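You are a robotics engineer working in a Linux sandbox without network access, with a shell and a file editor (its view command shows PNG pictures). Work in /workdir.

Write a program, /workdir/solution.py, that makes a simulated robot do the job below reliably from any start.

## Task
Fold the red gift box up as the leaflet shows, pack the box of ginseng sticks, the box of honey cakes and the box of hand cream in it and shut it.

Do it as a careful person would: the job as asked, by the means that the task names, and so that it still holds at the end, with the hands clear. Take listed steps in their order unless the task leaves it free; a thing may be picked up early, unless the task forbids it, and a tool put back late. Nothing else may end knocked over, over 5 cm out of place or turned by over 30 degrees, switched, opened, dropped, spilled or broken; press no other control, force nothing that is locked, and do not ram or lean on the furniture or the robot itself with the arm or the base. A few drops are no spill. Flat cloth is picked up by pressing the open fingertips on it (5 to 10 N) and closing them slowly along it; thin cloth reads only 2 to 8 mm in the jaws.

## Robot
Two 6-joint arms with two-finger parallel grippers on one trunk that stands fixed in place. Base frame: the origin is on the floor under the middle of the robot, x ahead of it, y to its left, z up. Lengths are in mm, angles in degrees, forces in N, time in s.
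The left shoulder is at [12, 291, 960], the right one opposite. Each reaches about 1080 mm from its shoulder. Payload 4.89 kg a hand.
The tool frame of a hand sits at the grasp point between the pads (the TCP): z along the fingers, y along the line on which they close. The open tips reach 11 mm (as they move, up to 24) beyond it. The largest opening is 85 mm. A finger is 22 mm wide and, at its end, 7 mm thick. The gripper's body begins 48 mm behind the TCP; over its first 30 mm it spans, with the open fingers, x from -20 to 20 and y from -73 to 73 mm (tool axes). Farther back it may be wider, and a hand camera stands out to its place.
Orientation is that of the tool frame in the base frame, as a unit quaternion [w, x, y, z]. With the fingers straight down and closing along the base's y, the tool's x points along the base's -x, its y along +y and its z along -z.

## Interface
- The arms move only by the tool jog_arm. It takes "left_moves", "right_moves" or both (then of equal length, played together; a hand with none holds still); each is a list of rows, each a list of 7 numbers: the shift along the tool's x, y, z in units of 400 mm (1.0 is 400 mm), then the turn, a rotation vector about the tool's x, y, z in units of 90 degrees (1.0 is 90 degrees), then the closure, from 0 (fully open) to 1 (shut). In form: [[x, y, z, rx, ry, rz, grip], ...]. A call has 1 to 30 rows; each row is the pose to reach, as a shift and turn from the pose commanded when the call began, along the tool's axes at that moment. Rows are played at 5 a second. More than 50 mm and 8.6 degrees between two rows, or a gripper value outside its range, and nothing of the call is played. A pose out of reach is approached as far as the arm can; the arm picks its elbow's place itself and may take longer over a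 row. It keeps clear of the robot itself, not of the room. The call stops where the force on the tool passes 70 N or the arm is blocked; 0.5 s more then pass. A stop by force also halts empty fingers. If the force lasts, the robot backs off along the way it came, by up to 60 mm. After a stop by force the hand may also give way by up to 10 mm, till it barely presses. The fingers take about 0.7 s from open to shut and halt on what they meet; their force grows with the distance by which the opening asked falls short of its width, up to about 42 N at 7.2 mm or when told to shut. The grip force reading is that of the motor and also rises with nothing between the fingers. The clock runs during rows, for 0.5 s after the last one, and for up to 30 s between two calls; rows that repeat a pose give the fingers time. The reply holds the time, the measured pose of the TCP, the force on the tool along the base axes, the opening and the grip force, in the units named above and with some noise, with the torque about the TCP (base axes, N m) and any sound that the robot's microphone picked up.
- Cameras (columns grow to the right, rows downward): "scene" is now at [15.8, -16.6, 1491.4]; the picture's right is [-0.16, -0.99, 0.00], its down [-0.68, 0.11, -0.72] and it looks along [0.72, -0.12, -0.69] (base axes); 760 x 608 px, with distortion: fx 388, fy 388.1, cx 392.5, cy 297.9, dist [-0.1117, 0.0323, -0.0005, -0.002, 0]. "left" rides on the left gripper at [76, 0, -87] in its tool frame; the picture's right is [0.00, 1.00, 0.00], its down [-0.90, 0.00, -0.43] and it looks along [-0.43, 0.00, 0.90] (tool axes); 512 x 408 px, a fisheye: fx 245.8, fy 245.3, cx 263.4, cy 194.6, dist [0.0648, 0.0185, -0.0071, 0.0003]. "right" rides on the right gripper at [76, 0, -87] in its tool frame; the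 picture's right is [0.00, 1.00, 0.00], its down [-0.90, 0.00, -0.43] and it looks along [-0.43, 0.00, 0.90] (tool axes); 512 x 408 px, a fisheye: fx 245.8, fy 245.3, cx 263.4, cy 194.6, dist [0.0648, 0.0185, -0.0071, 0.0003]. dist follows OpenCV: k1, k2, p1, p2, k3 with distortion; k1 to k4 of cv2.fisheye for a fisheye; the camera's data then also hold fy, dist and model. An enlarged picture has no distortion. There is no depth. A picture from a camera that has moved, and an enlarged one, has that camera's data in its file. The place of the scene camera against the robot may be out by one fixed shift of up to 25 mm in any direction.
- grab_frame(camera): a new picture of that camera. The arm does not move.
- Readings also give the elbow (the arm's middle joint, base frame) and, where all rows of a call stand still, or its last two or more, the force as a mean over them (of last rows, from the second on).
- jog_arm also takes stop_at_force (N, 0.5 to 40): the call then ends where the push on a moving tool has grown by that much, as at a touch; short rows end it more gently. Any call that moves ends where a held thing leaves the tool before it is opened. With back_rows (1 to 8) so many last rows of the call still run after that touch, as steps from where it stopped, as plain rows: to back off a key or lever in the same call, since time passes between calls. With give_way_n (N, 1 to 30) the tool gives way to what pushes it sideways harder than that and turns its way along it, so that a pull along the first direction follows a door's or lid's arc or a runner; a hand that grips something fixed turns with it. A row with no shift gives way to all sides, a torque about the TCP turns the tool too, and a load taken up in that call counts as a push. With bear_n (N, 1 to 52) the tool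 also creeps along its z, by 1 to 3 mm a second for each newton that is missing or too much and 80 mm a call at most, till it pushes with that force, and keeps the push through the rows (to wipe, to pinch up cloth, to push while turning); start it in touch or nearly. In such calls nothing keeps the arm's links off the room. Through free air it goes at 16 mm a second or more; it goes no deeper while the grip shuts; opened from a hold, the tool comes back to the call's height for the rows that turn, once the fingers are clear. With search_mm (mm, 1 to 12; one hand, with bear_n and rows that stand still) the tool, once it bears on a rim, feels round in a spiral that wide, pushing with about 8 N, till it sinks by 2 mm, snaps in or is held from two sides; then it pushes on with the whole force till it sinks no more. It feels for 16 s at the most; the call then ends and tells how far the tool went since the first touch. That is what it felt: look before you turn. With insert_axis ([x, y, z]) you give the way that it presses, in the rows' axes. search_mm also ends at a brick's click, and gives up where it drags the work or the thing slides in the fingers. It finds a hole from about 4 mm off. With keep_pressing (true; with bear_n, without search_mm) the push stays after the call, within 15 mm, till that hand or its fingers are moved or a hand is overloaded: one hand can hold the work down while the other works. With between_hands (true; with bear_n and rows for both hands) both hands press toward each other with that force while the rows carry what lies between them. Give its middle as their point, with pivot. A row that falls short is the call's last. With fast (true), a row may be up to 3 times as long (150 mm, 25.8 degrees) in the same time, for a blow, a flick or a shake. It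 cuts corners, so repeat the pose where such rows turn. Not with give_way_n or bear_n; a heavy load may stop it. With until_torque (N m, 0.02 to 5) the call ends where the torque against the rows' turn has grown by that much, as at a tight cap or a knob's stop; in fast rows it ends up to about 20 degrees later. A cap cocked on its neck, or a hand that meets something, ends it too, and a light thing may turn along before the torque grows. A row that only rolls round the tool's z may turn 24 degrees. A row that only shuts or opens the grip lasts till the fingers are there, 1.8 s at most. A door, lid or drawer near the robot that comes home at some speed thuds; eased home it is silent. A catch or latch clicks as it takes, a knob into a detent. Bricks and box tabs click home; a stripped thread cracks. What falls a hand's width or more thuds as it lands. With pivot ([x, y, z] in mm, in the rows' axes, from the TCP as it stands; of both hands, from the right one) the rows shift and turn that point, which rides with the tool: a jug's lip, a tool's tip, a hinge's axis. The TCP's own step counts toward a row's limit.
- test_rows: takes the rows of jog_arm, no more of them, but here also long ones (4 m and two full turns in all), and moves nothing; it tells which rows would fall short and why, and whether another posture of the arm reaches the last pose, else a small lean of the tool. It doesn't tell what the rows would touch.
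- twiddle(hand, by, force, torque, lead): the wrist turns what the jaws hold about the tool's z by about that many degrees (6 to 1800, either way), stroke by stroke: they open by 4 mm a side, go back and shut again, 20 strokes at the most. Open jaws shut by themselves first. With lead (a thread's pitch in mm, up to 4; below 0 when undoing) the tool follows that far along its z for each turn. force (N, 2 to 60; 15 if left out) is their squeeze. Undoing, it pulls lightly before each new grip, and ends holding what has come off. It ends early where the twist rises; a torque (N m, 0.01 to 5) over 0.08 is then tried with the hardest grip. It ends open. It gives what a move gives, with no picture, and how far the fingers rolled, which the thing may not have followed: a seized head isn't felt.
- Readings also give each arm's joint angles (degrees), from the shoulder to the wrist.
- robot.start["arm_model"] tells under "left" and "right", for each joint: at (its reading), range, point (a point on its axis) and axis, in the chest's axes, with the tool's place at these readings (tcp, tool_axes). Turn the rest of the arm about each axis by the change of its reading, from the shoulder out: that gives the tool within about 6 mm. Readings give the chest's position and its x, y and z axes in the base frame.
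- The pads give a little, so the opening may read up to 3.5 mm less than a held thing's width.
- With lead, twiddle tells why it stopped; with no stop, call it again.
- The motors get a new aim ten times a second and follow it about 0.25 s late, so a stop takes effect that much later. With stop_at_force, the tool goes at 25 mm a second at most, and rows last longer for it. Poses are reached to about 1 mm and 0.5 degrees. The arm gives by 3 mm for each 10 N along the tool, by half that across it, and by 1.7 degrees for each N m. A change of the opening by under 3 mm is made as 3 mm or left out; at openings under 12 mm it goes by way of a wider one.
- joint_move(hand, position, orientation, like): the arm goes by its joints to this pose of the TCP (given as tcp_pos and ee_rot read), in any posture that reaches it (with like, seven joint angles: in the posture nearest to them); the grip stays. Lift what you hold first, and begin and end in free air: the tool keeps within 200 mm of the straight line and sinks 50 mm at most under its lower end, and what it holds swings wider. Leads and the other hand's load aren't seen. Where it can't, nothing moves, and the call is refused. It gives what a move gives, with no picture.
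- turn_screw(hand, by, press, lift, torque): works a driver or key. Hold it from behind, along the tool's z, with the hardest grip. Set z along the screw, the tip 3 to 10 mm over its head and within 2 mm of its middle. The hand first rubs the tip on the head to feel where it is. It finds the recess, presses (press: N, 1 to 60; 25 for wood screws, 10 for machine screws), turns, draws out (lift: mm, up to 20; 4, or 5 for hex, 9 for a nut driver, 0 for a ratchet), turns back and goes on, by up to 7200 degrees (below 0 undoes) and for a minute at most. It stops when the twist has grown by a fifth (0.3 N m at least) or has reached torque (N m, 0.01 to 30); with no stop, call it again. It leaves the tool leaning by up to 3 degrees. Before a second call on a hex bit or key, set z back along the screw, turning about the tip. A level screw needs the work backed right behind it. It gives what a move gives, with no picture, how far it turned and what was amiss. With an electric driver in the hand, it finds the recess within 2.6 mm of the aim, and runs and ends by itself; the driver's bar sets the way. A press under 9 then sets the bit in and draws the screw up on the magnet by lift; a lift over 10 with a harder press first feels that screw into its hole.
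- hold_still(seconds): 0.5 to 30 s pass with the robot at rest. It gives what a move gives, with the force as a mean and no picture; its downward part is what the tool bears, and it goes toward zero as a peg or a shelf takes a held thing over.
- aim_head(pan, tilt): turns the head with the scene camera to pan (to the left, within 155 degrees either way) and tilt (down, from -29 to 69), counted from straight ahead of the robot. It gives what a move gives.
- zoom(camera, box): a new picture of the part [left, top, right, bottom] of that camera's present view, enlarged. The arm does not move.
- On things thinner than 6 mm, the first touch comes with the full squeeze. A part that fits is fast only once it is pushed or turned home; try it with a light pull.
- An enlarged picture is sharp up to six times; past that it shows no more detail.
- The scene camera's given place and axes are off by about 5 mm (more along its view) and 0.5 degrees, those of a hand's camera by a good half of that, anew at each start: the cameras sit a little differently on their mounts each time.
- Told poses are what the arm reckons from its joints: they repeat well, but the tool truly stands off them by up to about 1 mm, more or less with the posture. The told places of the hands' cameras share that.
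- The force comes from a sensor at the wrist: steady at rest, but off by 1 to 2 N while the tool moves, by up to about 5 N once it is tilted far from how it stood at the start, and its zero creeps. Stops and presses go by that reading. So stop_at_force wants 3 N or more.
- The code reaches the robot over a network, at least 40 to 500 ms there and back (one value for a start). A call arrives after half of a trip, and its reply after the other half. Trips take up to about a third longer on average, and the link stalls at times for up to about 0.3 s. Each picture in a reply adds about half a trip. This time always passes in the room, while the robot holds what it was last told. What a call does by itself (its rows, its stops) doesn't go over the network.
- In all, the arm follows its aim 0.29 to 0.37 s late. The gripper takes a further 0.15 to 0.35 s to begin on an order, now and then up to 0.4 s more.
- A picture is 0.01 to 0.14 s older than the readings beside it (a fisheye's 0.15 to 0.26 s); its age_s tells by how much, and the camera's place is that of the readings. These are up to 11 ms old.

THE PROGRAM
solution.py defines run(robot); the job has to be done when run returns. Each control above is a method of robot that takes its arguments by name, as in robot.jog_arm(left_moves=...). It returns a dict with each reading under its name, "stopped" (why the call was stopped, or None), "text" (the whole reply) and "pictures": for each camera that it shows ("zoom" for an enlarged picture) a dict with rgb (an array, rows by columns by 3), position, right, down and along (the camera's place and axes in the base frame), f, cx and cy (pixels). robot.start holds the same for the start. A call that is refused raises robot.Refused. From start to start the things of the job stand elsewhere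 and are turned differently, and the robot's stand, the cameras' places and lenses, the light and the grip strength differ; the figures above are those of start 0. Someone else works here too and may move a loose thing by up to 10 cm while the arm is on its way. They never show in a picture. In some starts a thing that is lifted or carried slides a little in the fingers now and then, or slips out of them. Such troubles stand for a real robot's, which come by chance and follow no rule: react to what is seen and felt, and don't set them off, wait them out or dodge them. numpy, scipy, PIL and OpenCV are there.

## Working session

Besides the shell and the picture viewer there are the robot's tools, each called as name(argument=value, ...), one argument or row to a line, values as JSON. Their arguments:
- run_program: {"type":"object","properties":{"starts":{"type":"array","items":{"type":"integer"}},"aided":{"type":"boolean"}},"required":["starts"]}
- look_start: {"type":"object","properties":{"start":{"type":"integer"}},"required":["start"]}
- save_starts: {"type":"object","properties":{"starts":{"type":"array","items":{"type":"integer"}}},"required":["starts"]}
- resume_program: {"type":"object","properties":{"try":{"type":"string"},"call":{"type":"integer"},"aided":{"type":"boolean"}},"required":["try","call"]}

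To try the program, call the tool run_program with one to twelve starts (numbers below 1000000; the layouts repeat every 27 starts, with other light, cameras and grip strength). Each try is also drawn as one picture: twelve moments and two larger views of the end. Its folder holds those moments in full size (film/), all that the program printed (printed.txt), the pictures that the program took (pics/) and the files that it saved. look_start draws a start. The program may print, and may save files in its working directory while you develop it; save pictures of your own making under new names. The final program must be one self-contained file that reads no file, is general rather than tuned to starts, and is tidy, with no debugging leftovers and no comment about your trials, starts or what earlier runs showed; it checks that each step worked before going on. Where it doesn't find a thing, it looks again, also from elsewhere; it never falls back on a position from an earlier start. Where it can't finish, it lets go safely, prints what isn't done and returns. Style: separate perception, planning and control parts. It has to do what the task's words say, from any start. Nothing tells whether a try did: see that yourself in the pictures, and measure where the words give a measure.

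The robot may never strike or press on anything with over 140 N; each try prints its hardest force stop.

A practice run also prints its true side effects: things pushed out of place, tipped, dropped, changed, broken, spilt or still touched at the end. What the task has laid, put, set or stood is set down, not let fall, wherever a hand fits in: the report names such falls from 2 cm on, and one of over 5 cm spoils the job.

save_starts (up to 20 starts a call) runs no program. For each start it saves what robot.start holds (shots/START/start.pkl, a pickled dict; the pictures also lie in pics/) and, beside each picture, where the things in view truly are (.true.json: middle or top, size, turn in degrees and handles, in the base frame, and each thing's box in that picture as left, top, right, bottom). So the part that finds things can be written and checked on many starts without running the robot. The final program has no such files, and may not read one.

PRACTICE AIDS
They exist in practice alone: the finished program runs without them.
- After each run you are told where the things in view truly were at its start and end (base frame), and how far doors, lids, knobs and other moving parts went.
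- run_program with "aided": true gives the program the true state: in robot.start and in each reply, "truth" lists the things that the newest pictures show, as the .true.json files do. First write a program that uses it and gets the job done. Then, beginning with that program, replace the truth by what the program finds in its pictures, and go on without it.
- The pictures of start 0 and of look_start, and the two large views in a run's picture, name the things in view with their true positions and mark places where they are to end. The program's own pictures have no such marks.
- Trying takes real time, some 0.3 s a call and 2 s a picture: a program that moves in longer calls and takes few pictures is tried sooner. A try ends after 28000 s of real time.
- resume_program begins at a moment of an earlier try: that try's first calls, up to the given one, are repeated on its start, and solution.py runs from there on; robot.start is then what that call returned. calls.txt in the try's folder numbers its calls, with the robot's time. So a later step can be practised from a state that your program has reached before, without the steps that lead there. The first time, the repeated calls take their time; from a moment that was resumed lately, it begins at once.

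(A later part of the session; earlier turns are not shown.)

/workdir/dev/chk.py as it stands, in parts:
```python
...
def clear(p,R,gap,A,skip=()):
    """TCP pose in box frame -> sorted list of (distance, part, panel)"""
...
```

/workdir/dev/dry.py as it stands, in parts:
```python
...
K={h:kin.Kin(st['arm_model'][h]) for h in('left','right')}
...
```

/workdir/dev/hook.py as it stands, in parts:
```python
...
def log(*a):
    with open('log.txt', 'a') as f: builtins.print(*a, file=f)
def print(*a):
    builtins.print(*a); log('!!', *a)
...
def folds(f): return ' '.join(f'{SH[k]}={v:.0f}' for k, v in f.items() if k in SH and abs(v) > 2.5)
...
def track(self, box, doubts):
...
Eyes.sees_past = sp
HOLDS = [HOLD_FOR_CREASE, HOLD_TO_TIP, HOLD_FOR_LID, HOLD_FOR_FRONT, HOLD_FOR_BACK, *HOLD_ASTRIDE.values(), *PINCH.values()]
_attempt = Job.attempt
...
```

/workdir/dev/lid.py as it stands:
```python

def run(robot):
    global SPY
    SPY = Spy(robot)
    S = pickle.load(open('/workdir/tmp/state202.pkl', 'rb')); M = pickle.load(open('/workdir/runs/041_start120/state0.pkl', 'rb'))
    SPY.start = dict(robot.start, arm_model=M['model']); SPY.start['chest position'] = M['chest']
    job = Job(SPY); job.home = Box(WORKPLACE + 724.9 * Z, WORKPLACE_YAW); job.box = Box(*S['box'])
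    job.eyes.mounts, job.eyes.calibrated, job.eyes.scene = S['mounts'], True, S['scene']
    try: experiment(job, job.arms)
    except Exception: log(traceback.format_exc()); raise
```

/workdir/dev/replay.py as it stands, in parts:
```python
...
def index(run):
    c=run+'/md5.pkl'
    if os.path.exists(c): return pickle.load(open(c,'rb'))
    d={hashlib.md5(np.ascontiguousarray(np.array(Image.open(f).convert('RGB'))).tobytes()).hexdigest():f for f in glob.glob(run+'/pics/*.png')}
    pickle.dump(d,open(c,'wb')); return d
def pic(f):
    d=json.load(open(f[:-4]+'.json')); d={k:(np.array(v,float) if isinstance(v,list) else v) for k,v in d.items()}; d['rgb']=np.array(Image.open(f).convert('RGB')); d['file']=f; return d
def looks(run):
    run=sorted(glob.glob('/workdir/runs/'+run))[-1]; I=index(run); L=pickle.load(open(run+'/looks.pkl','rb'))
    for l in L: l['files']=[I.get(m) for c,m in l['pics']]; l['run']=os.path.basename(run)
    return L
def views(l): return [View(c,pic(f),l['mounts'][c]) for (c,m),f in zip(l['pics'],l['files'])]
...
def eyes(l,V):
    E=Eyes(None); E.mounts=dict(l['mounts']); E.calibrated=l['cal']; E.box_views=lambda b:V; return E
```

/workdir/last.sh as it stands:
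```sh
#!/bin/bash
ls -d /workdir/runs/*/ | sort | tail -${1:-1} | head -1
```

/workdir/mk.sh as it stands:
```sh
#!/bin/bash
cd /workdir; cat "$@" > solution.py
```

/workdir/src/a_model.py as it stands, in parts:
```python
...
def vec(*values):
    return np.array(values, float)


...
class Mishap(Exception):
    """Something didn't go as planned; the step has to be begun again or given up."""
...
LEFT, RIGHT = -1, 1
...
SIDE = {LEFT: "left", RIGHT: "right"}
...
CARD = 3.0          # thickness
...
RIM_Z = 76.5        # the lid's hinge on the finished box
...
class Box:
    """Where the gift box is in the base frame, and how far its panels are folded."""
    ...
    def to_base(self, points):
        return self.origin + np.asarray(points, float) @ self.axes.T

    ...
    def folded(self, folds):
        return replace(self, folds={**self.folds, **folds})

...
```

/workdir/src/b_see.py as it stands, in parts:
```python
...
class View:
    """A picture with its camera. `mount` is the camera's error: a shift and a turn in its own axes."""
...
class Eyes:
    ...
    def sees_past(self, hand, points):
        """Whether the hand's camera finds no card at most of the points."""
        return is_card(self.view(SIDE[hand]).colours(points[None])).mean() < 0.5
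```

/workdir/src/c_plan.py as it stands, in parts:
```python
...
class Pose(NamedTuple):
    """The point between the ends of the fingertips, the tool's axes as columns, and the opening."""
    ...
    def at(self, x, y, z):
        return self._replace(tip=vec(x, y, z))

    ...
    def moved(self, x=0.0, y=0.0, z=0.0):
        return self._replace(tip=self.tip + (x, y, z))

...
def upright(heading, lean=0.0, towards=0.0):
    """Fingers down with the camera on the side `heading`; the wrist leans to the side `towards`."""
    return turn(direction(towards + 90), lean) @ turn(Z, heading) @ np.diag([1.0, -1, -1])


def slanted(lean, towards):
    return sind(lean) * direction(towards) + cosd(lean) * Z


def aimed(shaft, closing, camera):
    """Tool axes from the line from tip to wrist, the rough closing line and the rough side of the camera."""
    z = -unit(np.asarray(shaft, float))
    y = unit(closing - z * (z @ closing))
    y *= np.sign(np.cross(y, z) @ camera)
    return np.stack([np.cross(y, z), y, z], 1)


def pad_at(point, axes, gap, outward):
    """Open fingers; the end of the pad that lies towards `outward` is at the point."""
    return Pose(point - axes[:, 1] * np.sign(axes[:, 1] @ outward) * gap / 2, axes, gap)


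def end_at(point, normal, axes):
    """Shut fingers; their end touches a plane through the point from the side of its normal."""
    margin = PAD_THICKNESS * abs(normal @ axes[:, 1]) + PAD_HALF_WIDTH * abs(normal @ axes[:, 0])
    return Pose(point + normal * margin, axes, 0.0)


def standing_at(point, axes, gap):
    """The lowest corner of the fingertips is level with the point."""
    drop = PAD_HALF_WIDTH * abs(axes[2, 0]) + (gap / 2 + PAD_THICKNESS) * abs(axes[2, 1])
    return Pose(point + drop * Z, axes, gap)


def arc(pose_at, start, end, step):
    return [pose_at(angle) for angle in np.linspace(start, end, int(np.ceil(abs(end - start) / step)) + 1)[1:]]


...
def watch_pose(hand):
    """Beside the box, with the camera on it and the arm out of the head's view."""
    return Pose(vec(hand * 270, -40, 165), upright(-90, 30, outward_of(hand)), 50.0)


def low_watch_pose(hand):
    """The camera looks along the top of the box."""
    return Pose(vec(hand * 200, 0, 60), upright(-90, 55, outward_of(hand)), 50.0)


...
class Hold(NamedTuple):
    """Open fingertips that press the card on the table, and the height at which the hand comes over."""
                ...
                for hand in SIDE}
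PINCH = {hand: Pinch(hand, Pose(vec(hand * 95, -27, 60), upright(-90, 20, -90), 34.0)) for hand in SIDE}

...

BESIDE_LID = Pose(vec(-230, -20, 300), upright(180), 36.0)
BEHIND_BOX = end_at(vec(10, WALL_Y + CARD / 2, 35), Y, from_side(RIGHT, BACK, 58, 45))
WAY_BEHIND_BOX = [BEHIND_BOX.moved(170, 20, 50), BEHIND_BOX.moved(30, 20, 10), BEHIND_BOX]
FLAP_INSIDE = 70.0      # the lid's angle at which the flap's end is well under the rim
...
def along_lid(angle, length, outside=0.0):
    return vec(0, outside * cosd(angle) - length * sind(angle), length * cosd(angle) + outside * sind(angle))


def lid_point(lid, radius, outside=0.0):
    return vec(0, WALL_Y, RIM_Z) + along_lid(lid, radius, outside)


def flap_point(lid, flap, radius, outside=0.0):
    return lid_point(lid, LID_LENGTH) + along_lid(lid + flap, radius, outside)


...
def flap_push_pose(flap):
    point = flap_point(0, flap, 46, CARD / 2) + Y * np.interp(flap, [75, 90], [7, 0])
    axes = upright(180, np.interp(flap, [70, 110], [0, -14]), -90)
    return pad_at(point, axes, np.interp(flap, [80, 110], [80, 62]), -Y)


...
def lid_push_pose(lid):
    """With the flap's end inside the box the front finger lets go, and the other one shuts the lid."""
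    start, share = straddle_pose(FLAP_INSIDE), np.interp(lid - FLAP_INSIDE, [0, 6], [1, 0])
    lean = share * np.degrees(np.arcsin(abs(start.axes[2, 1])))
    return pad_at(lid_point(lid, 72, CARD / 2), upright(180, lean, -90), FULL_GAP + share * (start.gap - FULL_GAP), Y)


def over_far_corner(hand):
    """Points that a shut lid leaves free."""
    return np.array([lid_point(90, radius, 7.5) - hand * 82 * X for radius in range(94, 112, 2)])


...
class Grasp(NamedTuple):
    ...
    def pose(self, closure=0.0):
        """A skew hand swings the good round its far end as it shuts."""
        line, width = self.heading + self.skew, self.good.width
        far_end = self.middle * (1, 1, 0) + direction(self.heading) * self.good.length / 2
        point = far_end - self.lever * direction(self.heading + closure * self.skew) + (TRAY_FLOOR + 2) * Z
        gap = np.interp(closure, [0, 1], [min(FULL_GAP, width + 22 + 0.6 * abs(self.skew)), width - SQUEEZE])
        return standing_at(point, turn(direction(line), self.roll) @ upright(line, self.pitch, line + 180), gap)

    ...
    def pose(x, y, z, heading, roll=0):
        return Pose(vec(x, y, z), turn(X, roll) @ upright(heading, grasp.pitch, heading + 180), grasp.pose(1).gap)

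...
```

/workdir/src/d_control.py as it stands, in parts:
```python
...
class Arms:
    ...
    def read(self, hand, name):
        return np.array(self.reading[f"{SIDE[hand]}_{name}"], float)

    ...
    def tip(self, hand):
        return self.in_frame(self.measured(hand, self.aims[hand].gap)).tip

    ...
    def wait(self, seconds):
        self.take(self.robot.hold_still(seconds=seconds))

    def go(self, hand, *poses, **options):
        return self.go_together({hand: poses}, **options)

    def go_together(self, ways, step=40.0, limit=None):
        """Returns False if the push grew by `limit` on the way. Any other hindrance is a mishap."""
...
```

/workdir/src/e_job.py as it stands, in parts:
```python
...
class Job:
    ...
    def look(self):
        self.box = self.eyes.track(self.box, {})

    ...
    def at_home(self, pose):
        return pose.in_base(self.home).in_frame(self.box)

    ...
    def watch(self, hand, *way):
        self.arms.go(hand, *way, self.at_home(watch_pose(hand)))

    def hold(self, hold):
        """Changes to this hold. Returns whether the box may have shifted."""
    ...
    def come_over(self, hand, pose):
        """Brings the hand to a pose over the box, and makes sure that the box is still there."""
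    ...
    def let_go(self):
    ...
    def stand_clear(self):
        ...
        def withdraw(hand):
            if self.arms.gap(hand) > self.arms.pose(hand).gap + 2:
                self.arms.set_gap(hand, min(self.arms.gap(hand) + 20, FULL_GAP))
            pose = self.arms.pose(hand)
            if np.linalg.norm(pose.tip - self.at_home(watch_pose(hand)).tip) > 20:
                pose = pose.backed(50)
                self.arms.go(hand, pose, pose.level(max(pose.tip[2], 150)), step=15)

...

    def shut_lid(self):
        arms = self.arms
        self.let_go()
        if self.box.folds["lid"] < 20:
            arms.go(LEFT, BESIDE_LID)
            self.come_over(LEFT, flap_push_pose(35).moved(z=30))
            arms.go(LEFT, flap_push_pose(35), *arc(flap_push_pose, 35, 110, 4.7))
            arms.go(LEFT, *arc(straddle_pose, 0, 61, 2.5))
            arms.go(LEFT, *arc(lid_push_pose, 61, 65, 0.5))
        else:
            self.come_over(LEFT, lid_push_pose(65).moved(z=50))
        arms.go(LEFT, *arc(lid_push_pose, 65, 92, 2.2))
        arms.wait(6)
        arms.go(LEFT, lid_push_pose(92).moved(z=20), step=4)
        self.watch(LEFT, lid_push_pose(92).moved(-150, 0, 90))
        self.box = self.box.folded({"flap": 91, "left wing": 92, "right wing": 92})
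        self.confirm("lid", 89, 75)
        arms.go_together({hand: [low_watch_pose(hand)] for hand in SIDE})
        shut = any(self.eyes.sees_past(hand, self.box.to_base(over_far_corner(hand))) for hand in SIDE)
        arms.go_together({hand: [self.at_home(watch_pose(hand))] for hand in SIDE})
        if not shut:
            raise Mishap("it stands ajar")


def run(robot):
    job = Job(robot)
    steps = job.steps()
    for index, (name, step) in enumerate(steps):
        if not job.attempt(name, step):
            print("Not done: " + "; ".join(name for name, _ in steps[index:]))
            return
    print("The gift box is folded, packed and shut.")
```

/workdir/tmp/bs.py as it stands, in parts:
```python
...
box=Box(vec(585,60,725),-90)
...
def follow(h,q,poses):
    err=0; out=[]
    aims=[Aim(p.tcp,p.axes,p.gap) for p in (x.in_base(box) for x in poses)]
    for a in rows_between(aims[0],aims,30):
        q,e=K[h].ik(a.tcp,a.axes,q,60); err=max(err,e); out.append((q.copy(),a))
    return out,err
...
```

View /workdir/tmp/o.jpg

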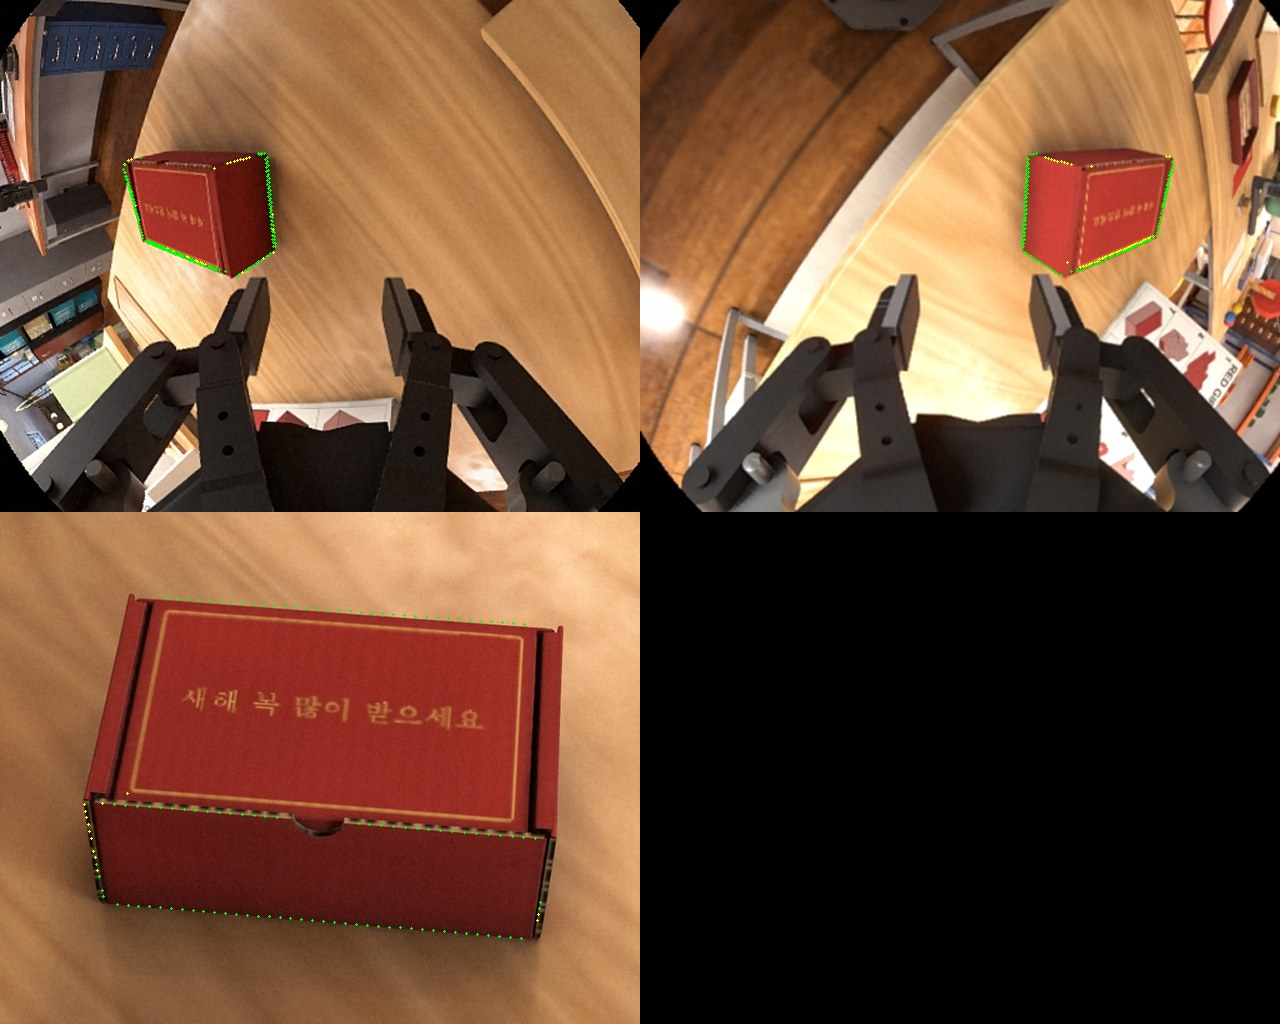

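```bash
cd /workdir; python3 - <<'EOF'
p=open('src/c_plan.py').read()
p=p.replace('''PINCH = {hand''','''HOLD_ON_RIM = Hold(RIGHT, standing_at(vec(94, -40, RIM_Z), upright(-90, 30, 0), 0), 12, 130)
PINCH = {hand''')
p=p.replace('''def over_far_corner(hand):''','''def lid_lift_pose(flap, lid):
    """A finger under the flap's left end opens the lid again."""
    point = flap_point(lid, flap, 25, -CARD / 2) - 68 * X
    return end_at(point, -along_lid(lid + flap, 0, 1), aimed(slanted(80, 180), along_lid(lid + flap, 0, 1), -Y - Z))


def over_far_corner(hand):''')
open('src/c_plan.py','w').write(p)
p=open('src/e_job.py').read()
a=p.index('    def shut_lid(self):'); b=p.index('def run(robot)')
p=p[:a]+'''    def shut_lid(self):
        arms = self.arms
        self.let_go()
        if self.failures:
            self.find_lid(54, 54)
        if self.box.folds["lid"] > 20 and self.box.folds["flap"] < 80:
            self.reopen_lid()
        if self.box.folds["lid"] < 20:
            self.tuck_flap()
        else:
            self.come_over(LEFT, lid_push_pose(FLAP_INSIDE + 6).moved(z=50))
        arms.go(LEFT, lid_push_pose(FLAP_INSIDE + 6), *arc(lid_push_pose, FLAP_INSIDE + 6, 93, 2))
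        arms.wait(6)
        arms.go(LEFT, lid_push_pose(93).moved(z=20), step=4)
        self.watch(LEFT, lid_push_pose(93).moved(-150, 0, 90))
        self.box = self.box.folded({"left wing": 94, "right wing": 94})
        self.find_lid(89, 90)
        if self.box.folds["lid"] < 75 or not self.lid_is_level():
            raise Mishap("it stands ajar")

    def tuck_flap(self):
        """The push on the flap would shift the box, so the right hand stands behind it."""
        arms, start = self.arms, self.box.folds["flap"]
        arms.go(LEFT, BESIDE_LID)
        self.come_over(LEFT, flap_push_pose(start).moved(z=30))
        arms.go(RIGHT, *WAY_BEHIND_BOX, step=25)
        arms.go(LEFT, flap_push_pose(start), *arc(flap_push_pose, start, 110, 4.7))
        arms.go(LEFT, *arc(straddle_pose, 0, FLAP_INSIDE, 2.5))
        arms.go(LEFT, *arc(lid_push_pose, FLAP_INSIDE, FLAP_INSIDE + 6, 0.75))
        self.watch(RIGHT, *WAY_BEHIND_BOX[::-1])

    def reopen_lid(self):
        """For a flap that has come down outside the front wall."""
        self.hold(HOLD_ON_RIM)
        start, lift = self.box.folds["lid"] + 8, partial(lid_lift_pose, self.box.folds["flap"])
        self.arms.go(LEFT, lift(start).moved(x=-90), lift(start), *arc(lift, start, -22, 4))
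        self.arms.wait(8)
        self.watch(LEFT, *arc(lift, -22, 18, 5), lift(18).moved(x=-110))
        self.let_go()
        self.find_lid(0, self.box.folds["flap"])
        if self.box.folds["lid"] > 8:
            raise Mishap("the lid doesn't stay open")

    def find_lid(self, lid, flap):
        self.box = self.eyes.track(self.box.folded({"lid": lid, "flap": flap}), {"lid": (-20, 95), "flap": (20, 115)})

    def lid_is_level(self):
        self.arms.go_together({hand: [low_watch_pose(hand)] for hand in SIDE})
        level = any(self.eyes.sees_past(hand, self.box.to_base(over_far_corner(hand))) for hand in SIDE)
        self.arms.go_together({hand: [self.at_home(watch_pose(hand))] for hand in SIDE})
        return level


'''+p[b:]
open('src/e_job.py','w').write(p)
h=open('dev/hook.py').read()
h=h.replace("*PINCH.values()]","*PINCH.values(), HOLD_ON_RIM]"); open('dev/hook.py','w').write(h)
EOF
cat > tmp/l.py <<'EOF'
exec(open('/workdir/dev/replay.py').read())
import time
D={"lid": (-20, 95), "flap": (20, 115)}
L=looks('044_start202'); l=[x for x in L if x['kind']=='track'][-1]; V=views(l); E=eyes(l,V); b0=Box(*l['box'])
R='/workdir/runs/042_start202/pics/'
def W(*ns): return [View(c,pic(glob.glob(R+f'{n:03d}_*.png')[0]),l['mounts'][c]) for n,c in zip(ns,('left','right','scene'))]
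for name,VV in (('shut',V),('out',W(447,448,449)),('open',W(428,429,430))):
  for s in ((89,90),(54,54),(0,52)):
    E.box_views=lambda b:VV; t=time.time()
    try: b=E.track(b0.folded({'lid':s[0],'flap':s[1]}),D); print(name,s,b.origin,round(b.folds['lid']),round(b.folds['flap']),round(time.time()-t))
    except Mishap as m: print(name,s,m)
EOF
python3 tmp/l.py
cat > tmp/bs2.py <<'EOF'
exec(open('tmp/bs.py').read().split('def test')[0])
ql=follow('left',K['left'].at.copy(),[start('left'),watch_pose(LEFT)])[0][-1][0]
lift=partial(lid_lift_pose,52)
w,e=follow('left',ql,[watch_pose(LEFT),lift(62).moved(x=-90),lift(62),*arc(lift,62,-22,4),*arc(lift,-22,18,5),lift(18).moved(x=-110),watch_pose(LEFT)]); print(e,np.min([q for q,a in w],0),np.max([q for q,a in w],0),len(w))
for L in (62,54,30,0,-22):
    p=lift(L); print(L,p.tip,chk.clear(p.tcp,p.axes,0,dict(A,L=min(L,54),T=52))[:5])
p=HOLD_ON_RIM.pose
for L in (54,30,0): print(p.tip,chk.clear(p.tcp,p.axes,0,dict(A,L=L,T=52))[:7])
EOF
python3 tmp/bs2.py
```

```text
shut (89, 90) [579.8  57.6 724.9] 84 88 5
shut (54, 54) the gift box can't be made out
shut (0, 52) the gift box can't be made out
out (89, 90) the gift box can't be made out
out (54, 54) [582.6  61.1 724.9] 52 53 5
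out (0, 52) [582.5  60.8 724.9] 54 50 5
open (89, 90) [580.1  57.3 724.9] -1 90 5
open (54, 54) [580.1  56.9 724.9] 1 36 5
open (0, 52) [580.1  57.6 724.9] 0 37 5Traceback (most recent call last):
  File "/workdir/tmp/bs2.py", line 4, in <module>
    w,e=follow('left',ql,[watch_pose(LEFT),lift(62).moved(x=-90),lift(62),*arc(lift,62,-22,4),*arc(lift,-22,18,5),lift(18).moved(x=-110),watch_pose(LEFT)]); print(e,np.min([q for q,a in w],0),np.max([q for q,a in w],0),len(w))
        ~~~~~~^^^^^^^^^^^^^^^^^^^^^^^^^^^^^^^^^^^^^^^^^^^^^^^^^^^^^^^^^^^^^^^^^^^^^^^^^^^^^^^^^^^^^^^^^^^^^^^^^^^^^^^^^^^^^^^^^^^^^^^^^^^^^^^^^^^^^^^^^^^^^
  File "<string>", line 8, in follow
  File "<string>", line 1069, in rows_between
  File "scipy/spatial/transform/_rotation.pyx", line 1143, in scipy.spatial.transform._rotation.Rotation.from_matrix
ValueError: Non-positive determinant (left-handed or null coordinate frame) in rotation matrix 0: [[ 0.  0. -0.]
 [ 0.  0.  0.]
 [ 0.  0.  1.]].
```

```bash
cd /workdir; python3 - <<'EOF'
p=open('src/c_plan.py').read()
a=p.index('    point = flap_point(lid, flap, 25, -CARD / 2) - 68'); b=p.index('def over_far_corner')
p=p[:a]+'''    point = flap_point(lid, flap, 25, -CARD / 2) - 68 * X
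    return end_at(point, -along_lid(lid + flap, 0, 1), aimed(slanted(80, 180), along_lid(lid + flap, 1), -Y - Z))


'''+p[b:]
open('src/c_plan.py','w').write(p)
p=open('src/e_job.py').read()
a=p.index('    def find_lid(self, lid, flap):'); b=p.index('    def lid_is_level')
p=p[:a]+'''    def find_lid(self):
        """The lid is either down with its flap inside, or has sprung up with it."""
        try:
            self.box = self.eyes.track(self.box.folded({"lid": 89, "flap": 90}), {"lid": (65, 95)})
        except Mishap:
            self.box = self.eyes.track(self.box.folded({"lid": 54, "flap": 54}), {"lid": (-20, 80), "flap": (20, 78)})

'''+p[b:]
p=p.replace('self.find_lid(54, 54)','self.find_lid()').replace('self.find_lid(89, 90)','self.find_lid()').replace('self.find_lid(0, self.box.folds["flap"])','self.find_lid()')
open('src/e_job.py','w').write(p)
EOF
python3 tmp/bs2.py; sed -i 's/along_lid(lid + flap, 1), -Y - Z))/along_lid(lid + flap, 1), Y + Z))/' src/c_plan.py;  python3 tmp/bs2.py
```

```text
38.473758391397446 [ -28.    8.  100.   71.   14. -175.] [-10.  34. 135. 135.  62. -24.] 65
62 [-68. -60. 109.] [(5.6, 'fol', 'lw'), (7.9, 'pad', 'lw'), (9.4, 'pad', 'T'), (12.7, 'fol', 'T'), (18.3, 'fol', 'L')]
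54 [-68. -54. 125.] [(0.0, 'pad', 'T'), (0.6, 'fol', 'T'), (3.7, 'fol', 'lw'), (5.8, 'fol', 'L'), (7.4, 'pad', 'lw')]
30 [-68. -25. 167.] [(0.0, 'pad', 'T'), (0.1, 'fol', 'T'), (5.6, 'fol', 'lw'), (7.1, 'fol', 'L'), (8.6, 'pad', 'lw')]
0 [-68.  32. 196.] [(0.0, 'pad', 'T'), (0.1, 'fol', 'T'), (6.8, 'fol', 'lw'), (9.2, 'fol', 'L'), (9.8, 'pad', 'lw')]
-22 [-68.  78. 198.] [(0.0, 'pad', 'T'), (0.3, 'fol', 'T'), (7.3, 'fol', 'lw'), (10.2, 'fol', 'L'), (10.4, 'pad', 'lw')]
[ 94. -40.  80.] [(0.3, 'pad', 'ro'), (1.8, 'pad', 'rt'), (3.5, 'fol', 'rw'), (3.6, 'pad', 'ri'), (4.0, 'pad', 'rw'), (4.3, 'pad', 'rfe'), (5.3, 'link', 'rw')]
[ 94. -40.  80.] [(0.3, 'pad', 'ro'), (1.8, 'pad', 'rt'), (3.6, 'pad', 'ri'), (4.3, 'pad', 'rfe'), (4.5, 'link', 'T'), (7.1, 'fol', 'rw'), (7.2, 'pad', 'F')]
[ 94. -40.  80.] [(0.3, 'pad', 'ro'), (1.8, 'pad', 'rt'), (3.6, 'pad', 'ri'), (4.3, 'pad', 'rfe'), (7.2, 'pad', 'F'), (7.4, 'fol', 'ro'), (8.4, 'fol', 'rt')]
0.11980120803348332 [-24.   8. 100.  71.  14. -24.] [-10.  34. 124. 117.  62. 104.] 64
62 [-68. -60. 109.] [(5.6, 'fol', 'lw'), (7.9, 'pad', 'lw'), (9.4, 'pad', 'T'), (12.7, 'fol', 'T'), (18.3, 'fol', 'L')]
54 [-68. -54. 125.] [(0.0, 'pad', 'T'), (0.6, 'fol', 'T'), (3.7, 'fol', 'lw'), (5.8, 'fol', 'L'), (7.4, 'pad', 'lw')]
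30 [-68. -25. 167.] [(0.0, 'pad', 'T'), (0.1, 'fol', 'T'), (5.6, 'fol', 'lw'), (7.1, 'fol', 'L'), (8.6, 'pad', 'lw')]
0 [-68.  32. 196.] [(0.0, 'pad', 'T'), (0.1, 'fol', 'T'), (6.8, 'fol', 'lw'), (9.2, 'fol', 'L'), (9.8, 'pad', 'lw')]
-22 [-68.  78. 198.] [(0.0, 'pad', 'T'), (0.3, 'fol', 'T'), (7.3, 'fol', 'lw'), (10.2, 'fol', 'L'), (10.4, 'pad', 'lw')]
[ 94. -40.  80.] [(0.3, 'pad', 'ro'), (1.8, 'pad', 'rt'), (3.5, 'fol', 'rw'), (3.6, 'pad', 'ri'), (4.0, 'pad', 'rw'), (4.3, 'pad', 'rfe'), (5.3, 'link', 'rw')]
[ 94. -40.  80.] [(0.3, 'pad', 'ro'), (1.8, 'pad', 'rt'), (3.6, 'pad', 'ri'), (4.3, 'pad', 'rfe'), (4.5, 'link', 'T'), (7.1, 'fol', 'rw'), (7.2, 'pad', 'F')]
[ 94. -40.  80.] [(0.3, 'pad', 'ro'), (1.8, 'pad', 'rt'), (3.6, 'pad', 'ri'), (4.3, 'pad', 'rfe'), (7.2, 'pad', 'F'), (7.4, 'fol', 'ro'), (8.4, 'fol', 'rt')]
```

```bash
cd /workdir; sed -i 's/point = flap_point(lid, flap, 25, -CARD \/ 2) - 68/point = flap_point(lid, flap, 35, -CARD \/ 2) - 68/; s/standing_at(vec(94, -40, RIM_Z), upright(-90, 30, 0), 0), 12, 130/standing_at(vec(92, -40, RIM_Z), upright(-90, 40, 0), 0), 12, 130/' src/c_plan.py; python3 tmp/bs2.py | cut -c1-200
cat > dev/x.py <<'EOF'
def experiment(job, arms):
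    job.look()
    real = Job.tuck_flap
    def bad(self):
        Job.tuck_flap = real
        arms.go(LEFT, flap_push_pose(35), *arc(flap_push_pose, 35, 110, 4.7))
        arms.go(LEFT, *arc(straddle_pose, 0, 48, 2.5))
        arms.go(LEFT, pad_at(lid_point(50, 72, CARD / 2), upright(180), 85, Y), step=5)
        arms.go(LEFT, *[pad_at(lid_point(a, 72, CARD / 2), upright(180), 85, Y) for a in range(52, 77, 3)])
    Job.tuck_flap = bad
    _attempt(job, "shut the lid", job.shut_lid)
EOF
./mk.sh src/*.py dev/hook.py dev/lid.py dev/x.py
```

```text
0.14225389150770468 [-24.   8. 101.  71.  14. -24.] [-10.  33. 125. 117.  62. 104.] 64
62 [-68. -69. 105.] [(10.5, 'pad', 'T'), (13.2, 'fol', 'lw'), (13.8, 'fol', 'T'), (15.7, 'pad', 'lw'), (18.1, 'pad', 'F')]
54 [-68. -64. 122.] [(0.0, 'pad', 'T'), (0.4, 'fol', 'T'), (12.2, 'fol', 'lw'), (14.1, 'fol', 'L'), (16.0, 'pad', 'lw')]
30 [-68. -35. 168.] [(0.0, 'fol', 'T'), (0.0, 'pad', 'T'), (14.0, 'fol', 'lw'), (16.6, 'fol', 'L'), (17.0, 'pad', 'lw')]
0 [-68.  24. 203.] [(0.0, 'fol', 'T'), (0.0, 'pad', 'T'), (15.1, 'fol', 'lw'), (18.0, 'pad', 'lw'), (19.1, 'fol', 'L')]
-22 [-68.  73. 207.] [(0.0, 'pad', 'T'), (0.1, 'fol', 'T'), (15.6, 'fol', 'lw'), (18.6, 'pad', 'lw'), (20.1, 'fol', 'L')]
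[ 92. -40.  81.] [(0.0, 'pad', 'ro'), (0.0, 'pad', 'rt'), (2.5, 'pad', 'rfe'), (2.6, 'pad', 'rw'), (4.2, 'fol', 'rw'), (4.4, 'pad', 'ri'), (5.1, 'fol', 'ro')]
[ 92. -40.  81.] [(0.0, 'pad', 'ro'), (0.0, 'pad', 'rt'), (2.5, 'pad', 'rfe'), (4.4, 'pad', 'ri'), (5.1, 'fol', 'ro'), (6.2, 'fol', 'rt'), (6.6, 'pad', 'F')]
[ 92. -40.  81.] [(0.0, 'pad', 'ro'), (0.0, 'pad', 'rt'), (2.5, 'pad', 'rfe'), (4.4, 'pad', 'ri'), (5.1, 'fol', 'ro'), (6.2, 'fol', 'rt'), (6.6, 'pad', 'F')]
```

resume_program(
  try="042_start202",
  call=386,
  aided=true,
)

```text
start 202: the program ran to its end; ended at 855 s after 39 calls; force stops 1, the hardest at 76 N; side effects: gift box flap is still touched; picture: runs/045_start202/film.png
truly, at the start (base frame, mm): red gift box middle [645.0, -133.0, 726.0], turned -34.0 degrees; box of ginseng sticks middle [979.0, -481.0, 737.0], turned -26.0 degrees; red gift box inside top [647.0, -130.0, 728.0], turned -34.0 degrees; box of honey cakes middle [1019.0, -398.0, 737.0], turned -26.0 degrees; box of hand cream middle [1059.0, -315.0, 737.0], turned -26.0 degrees; red gift box left back ear middle [598.0, 14.0, 726.0], turned to 0.0 degrees (shut 90.0, open 0.0); red gift box left lid wing middle [657.0, 90.0, 726.0], turned to 0.0 degrees (shut 90.0, open 0.0); red gift box left wall top middle [499.0, -33.0, 726.0], turned to 0.0 degrees (shut 90.0, open 0.0); red gift box left inner wall middle [465.0, -10.0, 726.0], turned to 0.0 degrees (shut 90.0, open 0.0); red gift box left outer wall middle [532.0, -56.0, 726.0], turned to -0.0 degrees (shut 90.0, open 0.0); red gift box back wall middle [699.0, -53.0, 726.0], turned to -0.0 degrees (shut 90.0, open 0.0); red gift box lid middle [753.0, 25.0, 726.0], turned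 to -0.0 degrees (shut 90.0, open 0.0); red gift box left front ear middle [491.0, -143.0, 726.0], turned to -0.0 degrees (shut 90.0, open 0.0); red gift box tuck flap middle [804.0, 100.0, 726.0], turned to -0.0 degrees (shut 90.0, open 0.0); red gift box front wall middle [590.0, -212.0, 726.0], turned to -0.0 degrees (shut 90.0, open 0.0); red gift box right front ear middle [691.0, -280.0, 726.0], turned to -0.0 degrees (shut 90.0, open 0.0)
truly, at the end (base frame, mm): red gift box middle [598.0, 377.0, 726.0], turned -24.0 degrees; red gift box inside top [600.0, 381.0, 728.0], turned -24.0 degrees; box of honey cakes middle [594.0, 375.0, 753.0], turned -26.0 degrees; box of hand cream middle [595.0, 376.0, 770.0], turned -26.0 degrees; red gift box tuck flap middle [575.0, 326.0, 889.0], turned to -34.5 degrees (shut 90.0, open 0.0); red gift box lid middle [602.0, 385.0, 830.0], turned to 59.7 degrees (shut 90.0, open 0.0); red gift box left lid wing middle [519.0, 407.0, 806.0], turned to 94.4 degrees (shut 90.0, open 0.0); red gift box left wall top middle [511.0, 416.0, 801.0], turned to 91.7 degrees (shut 90.0, open 0.0); red gift box front wall middle [574.0, 323.0, 764.0], turned to 89.8 degrees (shut 90.0, open 0.0); red gift box right lid wing middle [673.0, 338.0, 806.0], turned to 95.5 degrees (shut 90.0, open 0.0); red gift box left inner wall middle [515.0, 414.0, 764.0], turned to 87.7 degrees (shut 90.0, open 0.0); red gift box left outer wall middle [508.0, 417.0, 764.0], turned to 89.6 degrees (shut 90.0, open 0.0); red gift box right wall top middle [685.0, 339.0, 801.0], turned to 91.8 degrees (shut 90.0, open 0.0); red gift box back wall middle [622.0, 431.0, 764.0], turned to 90.5 degrees (shut 90.0, open 0.0); red gift box right inner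 wall middle [682.0, 340.0, 764.0], turned to 87.7 degrees (shut 90.0, open 0.0); red gift box right outer wall middle [688.0, 337.0, 764.0], turned to 89.6 degrees (shut 90.0, open 0.0)
truly, parts that move: red gift box left back ear turns from 90 (shut) to 0 (open) degrees: 0 at the start, 0 to 0 on the way, 0 at the end; red gift box left lid wing turns from 90 (shut) to 0 (open) degrees: 0 at the start, 0 to 95.1 on the way, 94.4 at the end; red gift box left wall top turns from 90 (shut) to 0 (open) degrees: 0 at the start, 0 to 92.7 on the way, 91.7 at the end; red gift box left inner wall turns from 90 (shut) to 0 (open) degrees: 0 at the start, 0 to 87.7 on the way, 87.7 at the end; red gift box left outer wall turns from 90 (shut) to 0 (open) degrees: -0 at the start, -0 to 89.7 on the way, 89.6 at the end; red gift box back wall turns from 90 (shut) to 0 (open) degrees: -0 at the start, -0 to 91 on the way, 90.5 at the end; red gift box lid turns from 90 (shut) to 0 (open) degrees: -0 at the start, -0 to 59.7 on the way, 59.7 at the end; red gift box left front ear turns from 90 (shut) to 0 (open) degrees: -0 at the start, -0 to 89.5 on the way, 89.5 at the end
Could not shut the lid: stopped in row 9 (left hand): the force on the tool passed its limit at 76 N (the readings are from after the stop); the commanded pose is now the measured one
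Could not shut the lid: the gift box can't be made out
Could not shut the lid: the gift box can't be made out
Could not shut the lid: the gift box can't be made out
```

```bash
cd /workdir; cat > lg2.sh <<'EOF'
#!/bin/bash
# compact log
cat ${1:-$(./last.sh)}/log.txt | sed -E 's/ (ginse|honey|hand )\[[^]]*\]y-?[0-9]+t[0-9]+//g; s/ [lr](be|fe|s|i|o)=[0-9]+//g' | cut -c1-230
EOF
chmod +x lg2.sh; ./lg2.sh
```

```text
  LOOK#3 0.4s [580.   57.8 724.9] -89.2 moved[-0.8 -0. ] sup[(26, 0), (174, 2), (98, 6)]  ERR[ 0.2  1.  -0.1] y-0.2 
#4 bad:2 l[ -0.2  45.8 172.4] F[-1.1 -1.8  7.6] g63 | F=90 B=91 L=10 T=101 lw=95 rw=96 BOX[-0.2 -1.   1.1]y0t0 
#5 bad:3 l[ -0.4 -17.6 118.7] F[ 1.1 -1.7  4. ] g52 | L=45 T=114 
#6 bad:4 l[ -0.2 -34.1 130.5] F[-0.   4.9 11.9] g87 | L=37 T=83 BOX[-0.3 -6.   1.1]y0t0 
#7 bad:5 l[ -0.2 -42.5 118.7] F[-6.5  9.9 41.1] g88 | L=45 
#8 shut_lid:11 l[ -0.9 -47.  114.4] F[-0.  -1.7  1.4] g85 | T=94 BOX[ -3.5 -19.9   1.1]y2t0 row 9 (left hand): the force on the tool passed its limit at 76 
!! Could not shut the lid: stopped in row 9 (left hand): the force on the tool passed its limit at 76 N (the readings are from after the stop); the commanded pose is now the measured one
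#9 recover_aims:3 l[ -1.2 -46.8 116.7] F[-1.1 -1.4  5.4] g86 | L=40 T=91 
#10 withdraw:6 l[ -1.6 -58.3 162.9] F[-0.3 -0.7  1.2] g85 | L=25 T=64 BOX[ -2.6 -28.9   1.1]y0t0 
#11 recover_aims:3 l[ -1.6 -58.3 162.8] F[-0.2 -0.3  1.1] g85 |  
#12 watch:1 | L=59 T=-33 BOX[-318.9   22.5    1.1]y65t0 row 13 (left hand): the held thing left the tool; the commanded 
#13 recover_aims:3 |  
#14 watch:1 |  
#15 watch:1 |  
  LOOK#18 5.9s FAILED
  LOOK#21 16.5s FAILED
!! Could not shut the lid: the gift box can't be made out
#22 watch:1 |  
#23 watch:1 |  
  LOOK#26 4.1s FAILED
  LOOK#29 13.4s FAILED
!! Could not shut the lid: the gift box can't be made out
#30 watch:1 |  
#31 watch:1 |  
  LOOK#34 4.0s FAILED
  LOOK#37 11.8s FAILED
!! Could not shut the lid: the gift box can't be made out
#38 watch:1 |  
#39 watch:1 |  
```

```bash
cd /workdir; python3 - <<'EOF'
p=open('src/e_job.py').read()
p=p.replace('''                arms.go(hand, pose, pose.level(max(pose.tip[2], 150)), step=15)''','XX')
p=p.replace('''                self.arms.go(hand, pose, pose.level(max(pose.tip[2], 150)), step=15)''',
'''                height = OVER_LID if abs(pose.tip[0]) < 170 and self.box.folds["back"] > 60 else 150
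                self.arms.go(hand, pose, pose.level(max(pose.tip[2], height)), step=15)''')
p=p.replace('''        arms.go(LEFT, lid_push_pose(FLAP_INSIDE + 6), *arc(lid_push_pose, FLAP_INSIDE + 6, 93, 2))
''','''        self.push_lid(lid_push_pose(FLAP_INSIDE + 6), *arc(lid_push_pose, FLAP_INSIDE + 6, 93, 2))
''')
p=p.replace('''        arms.go(LEFT, *arc(straddle_pose, 0, FLAP_INSIDE, 2.5))
        arms.go(LEFT, *arc(lid_push_pose, FLAP_INSIDE, FLAP_INSIDE + 6, 0.75))
        self.watch(RIGHT, *WAY_BEHIND_BOX[::-1])
''','''        arms.go(LEFT, *arc(straddle_pose, 0, 45, 2.5))
        self.push_lid(*arc(straddle_pose, 45, FLAP_INSIDE, 2.5), *arc(lid_push_pose, FLAP_INSIDE, FLAP_INSIDE + 6, 0.75))
        self.watch(RIGHT, *WAY_BEHIND_BOX[::-1])

    def push_lid(self, *poses):
        if not self.arms.go(LEFT, *poses, limit=20):
            raise Mishap("the flap or a wing has caught on the rim")
''')
open('src/e_job.py','w').write(p)
p=open('src/c_plan.py').read()
p=p.replace('''BESIDE_LID = Pose(vec(-230, -20, 300), upright(180), 36.0)''','''OVER_LID = 300.0
BESIDE_LID = Pose(vec(-230, -20, OVER_LID), upright(180), 36.0)''')
open('src/c_plan.py','w').write(p)
EOF
cat > dev/x.py <<'EOF'
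def experiment(job, arms):
    job.look()
    real = Job.tuck_flap
    def sp(lid):
        front, back = flap_point(lid, np.interp(lid, [0, 30], [110, 85]), 40, CARD / 2), lid_point(lid, 72, CARD / 2)
        span = back - front
        return Pose((front + back) / 2, upright(180, np.degrees(np.arctan2(span[2], span[1])), -90), np.linalg.norm(span))
    def bad(self):
        Job.tuck_flap = real
        arms.go(LEFT, flap_push_pose(35), *arc(flap_push_pose, 35, 110, 4.7))
        arms.go(LEFT, *arc(sp, 0, 66, 3))
        arms.go(LEFT, *arc(lid_push_pose, 73, 76, 0.75))
    Job.tuck_flap = bad
    _attempt(job, "shut the lid", job.shut_lid)
EOF
./mk.sh src/*.py dev/hook.py dev/lid.py dev/x.py
```

```text
(no output)
```

resume_program(
  try="042_start202",
  call=386,
  aided=true,
)

```text
start 202: the program ran to its end; ended at 1151 s after 165 calls; force stops 0; side effects: none; picture: runs/046_start202/film.png
truly, at the start (base frame, mm): red gift box middle [645.0, -133.0, 726.0], turned -34.0 degrees; box of ginseng sticks middle [979.0, -481.0, 737.0], turned -26.0 degrees; red gift box inside top [647.0, -130.0, 728.0], turned -34.0 degrees; box of honey cakes middle [1019.0, -398.0, 737.0], turned -26.0 degrees; box of hand cream middle [1059.0, -315.0, 737.0], turned -26.0 degrees; red gift box left back ear middle [598.0, 14.0, 726.0], turned to 0.0 degrees (shut 90.0, open 0.0); red gift box left lid wing middle [657.0, 90.0, 726.0], turned to 0.0 degrees (shut 90.0, open 0.0); red gift box left wall top middle [499.0, -33.0, 726.0], turned to 0.0 degrees (shut 90.0, open 0.0); red gift box left inner wall middle [465.0, -10.0, 726.0], turned to 0.0 degrees (shut 90.0, open 0.0); red gift box left outer wall middle [532.0, -56.0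, 726.0], turned to -0.0 degrees (shut 90.0, open 0.0); red gift box back wall middle [699.0, -53.0, 726.0], turned to -0.0 degrees (shut 90.0, open 0.0); red gift box lid middle [753.0, 25.0, 726.0], turned to -0.0 degrees (shut 90.0, open 0.0); red gift box left front ear middle [491.0, -143.0, 726.0], turned to -0.0 degrees (shut 90.0, open 0.0); red gift box tuck flap middle [804.0, 100.0, 726.0], turned to -0.0 degrees (shut 90.0, open 0.0); red gift box front wall middle [590.0, -212.0, 726.0], turned to -0.0 degrees (shut 90.0, open 0.0); red gift box right front ear middle [691.0, -280.0, 726.0], turned to -0.0 degrees (shut 90.0, open 0.0)
truly, at the end (base frame, mm): red gift box middle [582.0, 69.0, 726.0], turned -92.0 degrees; box of ginseng sticks middle [581.0, 75.0, 736.0], turned -91.0 degrees; box of honey cakes middle [580.0, 73.0, 753.0], turned -92.0 degrees; box of hand cream middle [580.0, 72.0, 770.0], turned -92.0 degrees; red gift box left wall top middle [585.0, 165.0, 801.0], turned to 91.8 degrees (shut 90.0, open 0.0); red gift box left lid wing middle [579.0, 154.0, 810.0], turned to 94.6 degrees (shut 90.0, open 0.0); red gift box right wall top middle [579.0, -26.0, 801.0], turned to 92.0 degrees (shut 90.0, open 0.0); red gift box left front ear middle [553.0, 166.0, 762.0], turned to 89.5 degrees (shut 90.0, open 0.0); red gift box left outer wall middle [585.0, 168.0, 764.0], turned to 89.7 degrees (shut 90.0, open 0.0); red gift box right lid wing middle [574.0, -14.0, 810.0], turned to 95.9 degrees (shut 90.0, open 0.0); red gift box left inner wall middle [585.0, 161.0, 764.0], turned to 87.7 degrees (shut 90.0, open 0.0); red gift box right outer wall middle [578.0, -29.0, 764.0], turned to 89.7 degrees (shut 90.0, open 0.0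); red gift box right front ear middle [547.0, -25.0, 762.0], turned to 89.5 degrees (shut 90.0, open 0.0); red gift box right inner wall middle [579.0, -22.0, 764.0], turned to 87.5 degrees (shut 90.0, open 0.0); red gift box tuck flap middle [511.0, 72.0, 858.0], turned to 45.2 degrees (shut 90.0, open 0.0); red gift box lid middle [592.0, 69.0, 833.0], turned to 55.5 degrees (shut 90.0, open 0.0)
truly, parts that move: red gift box left back ear turns from 90 (shut) to 0 (open) degrees: 0 at the start, 0 to 0 on the way, 0 at the end; red gift box left lid wing turns from 90 (shut) to 0 (open) degrees: 0 at the start, 0 to 95.1 on the way, 94.6 at the end; red gift box left wall top turns from 90 (shut) to 0 (open) degrees: 0 at the start, 0 to 92.7 on the way, 91.8 at the end; red gift box left inner wall turns from 90 (shut) to 0 (open) degrees: 0 at the start, 0 to 87.7 on the way, 87.7 at the end; red gift box left outer wall turns from 90 (shut) to 0 (open) degrees: -0 at the start, -0 to 89.7 on the way, 89.7 at the end; red gift box back wall turns from 90 (shut) to 0 (open) degrees: -0 at the start, -0 to 91 on the way, 91 at the end; red gift box lid turns from 90 (shut) to 0 (open) degrees: -0 at the start, -18.4 to 86.9 on the way, 55.5 at the end; red gift box left front ear turns from 90 (shut) to 0 (open) degrees: -0 at the start, -0 to 89.5 on the way, 89.5 at the end
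Could not shut the lid: it stands ajar
Could not shut the lid: it stands ajar
Could not shut the lid: it stands ajar
Could not shut the lid: it stands ajar
```

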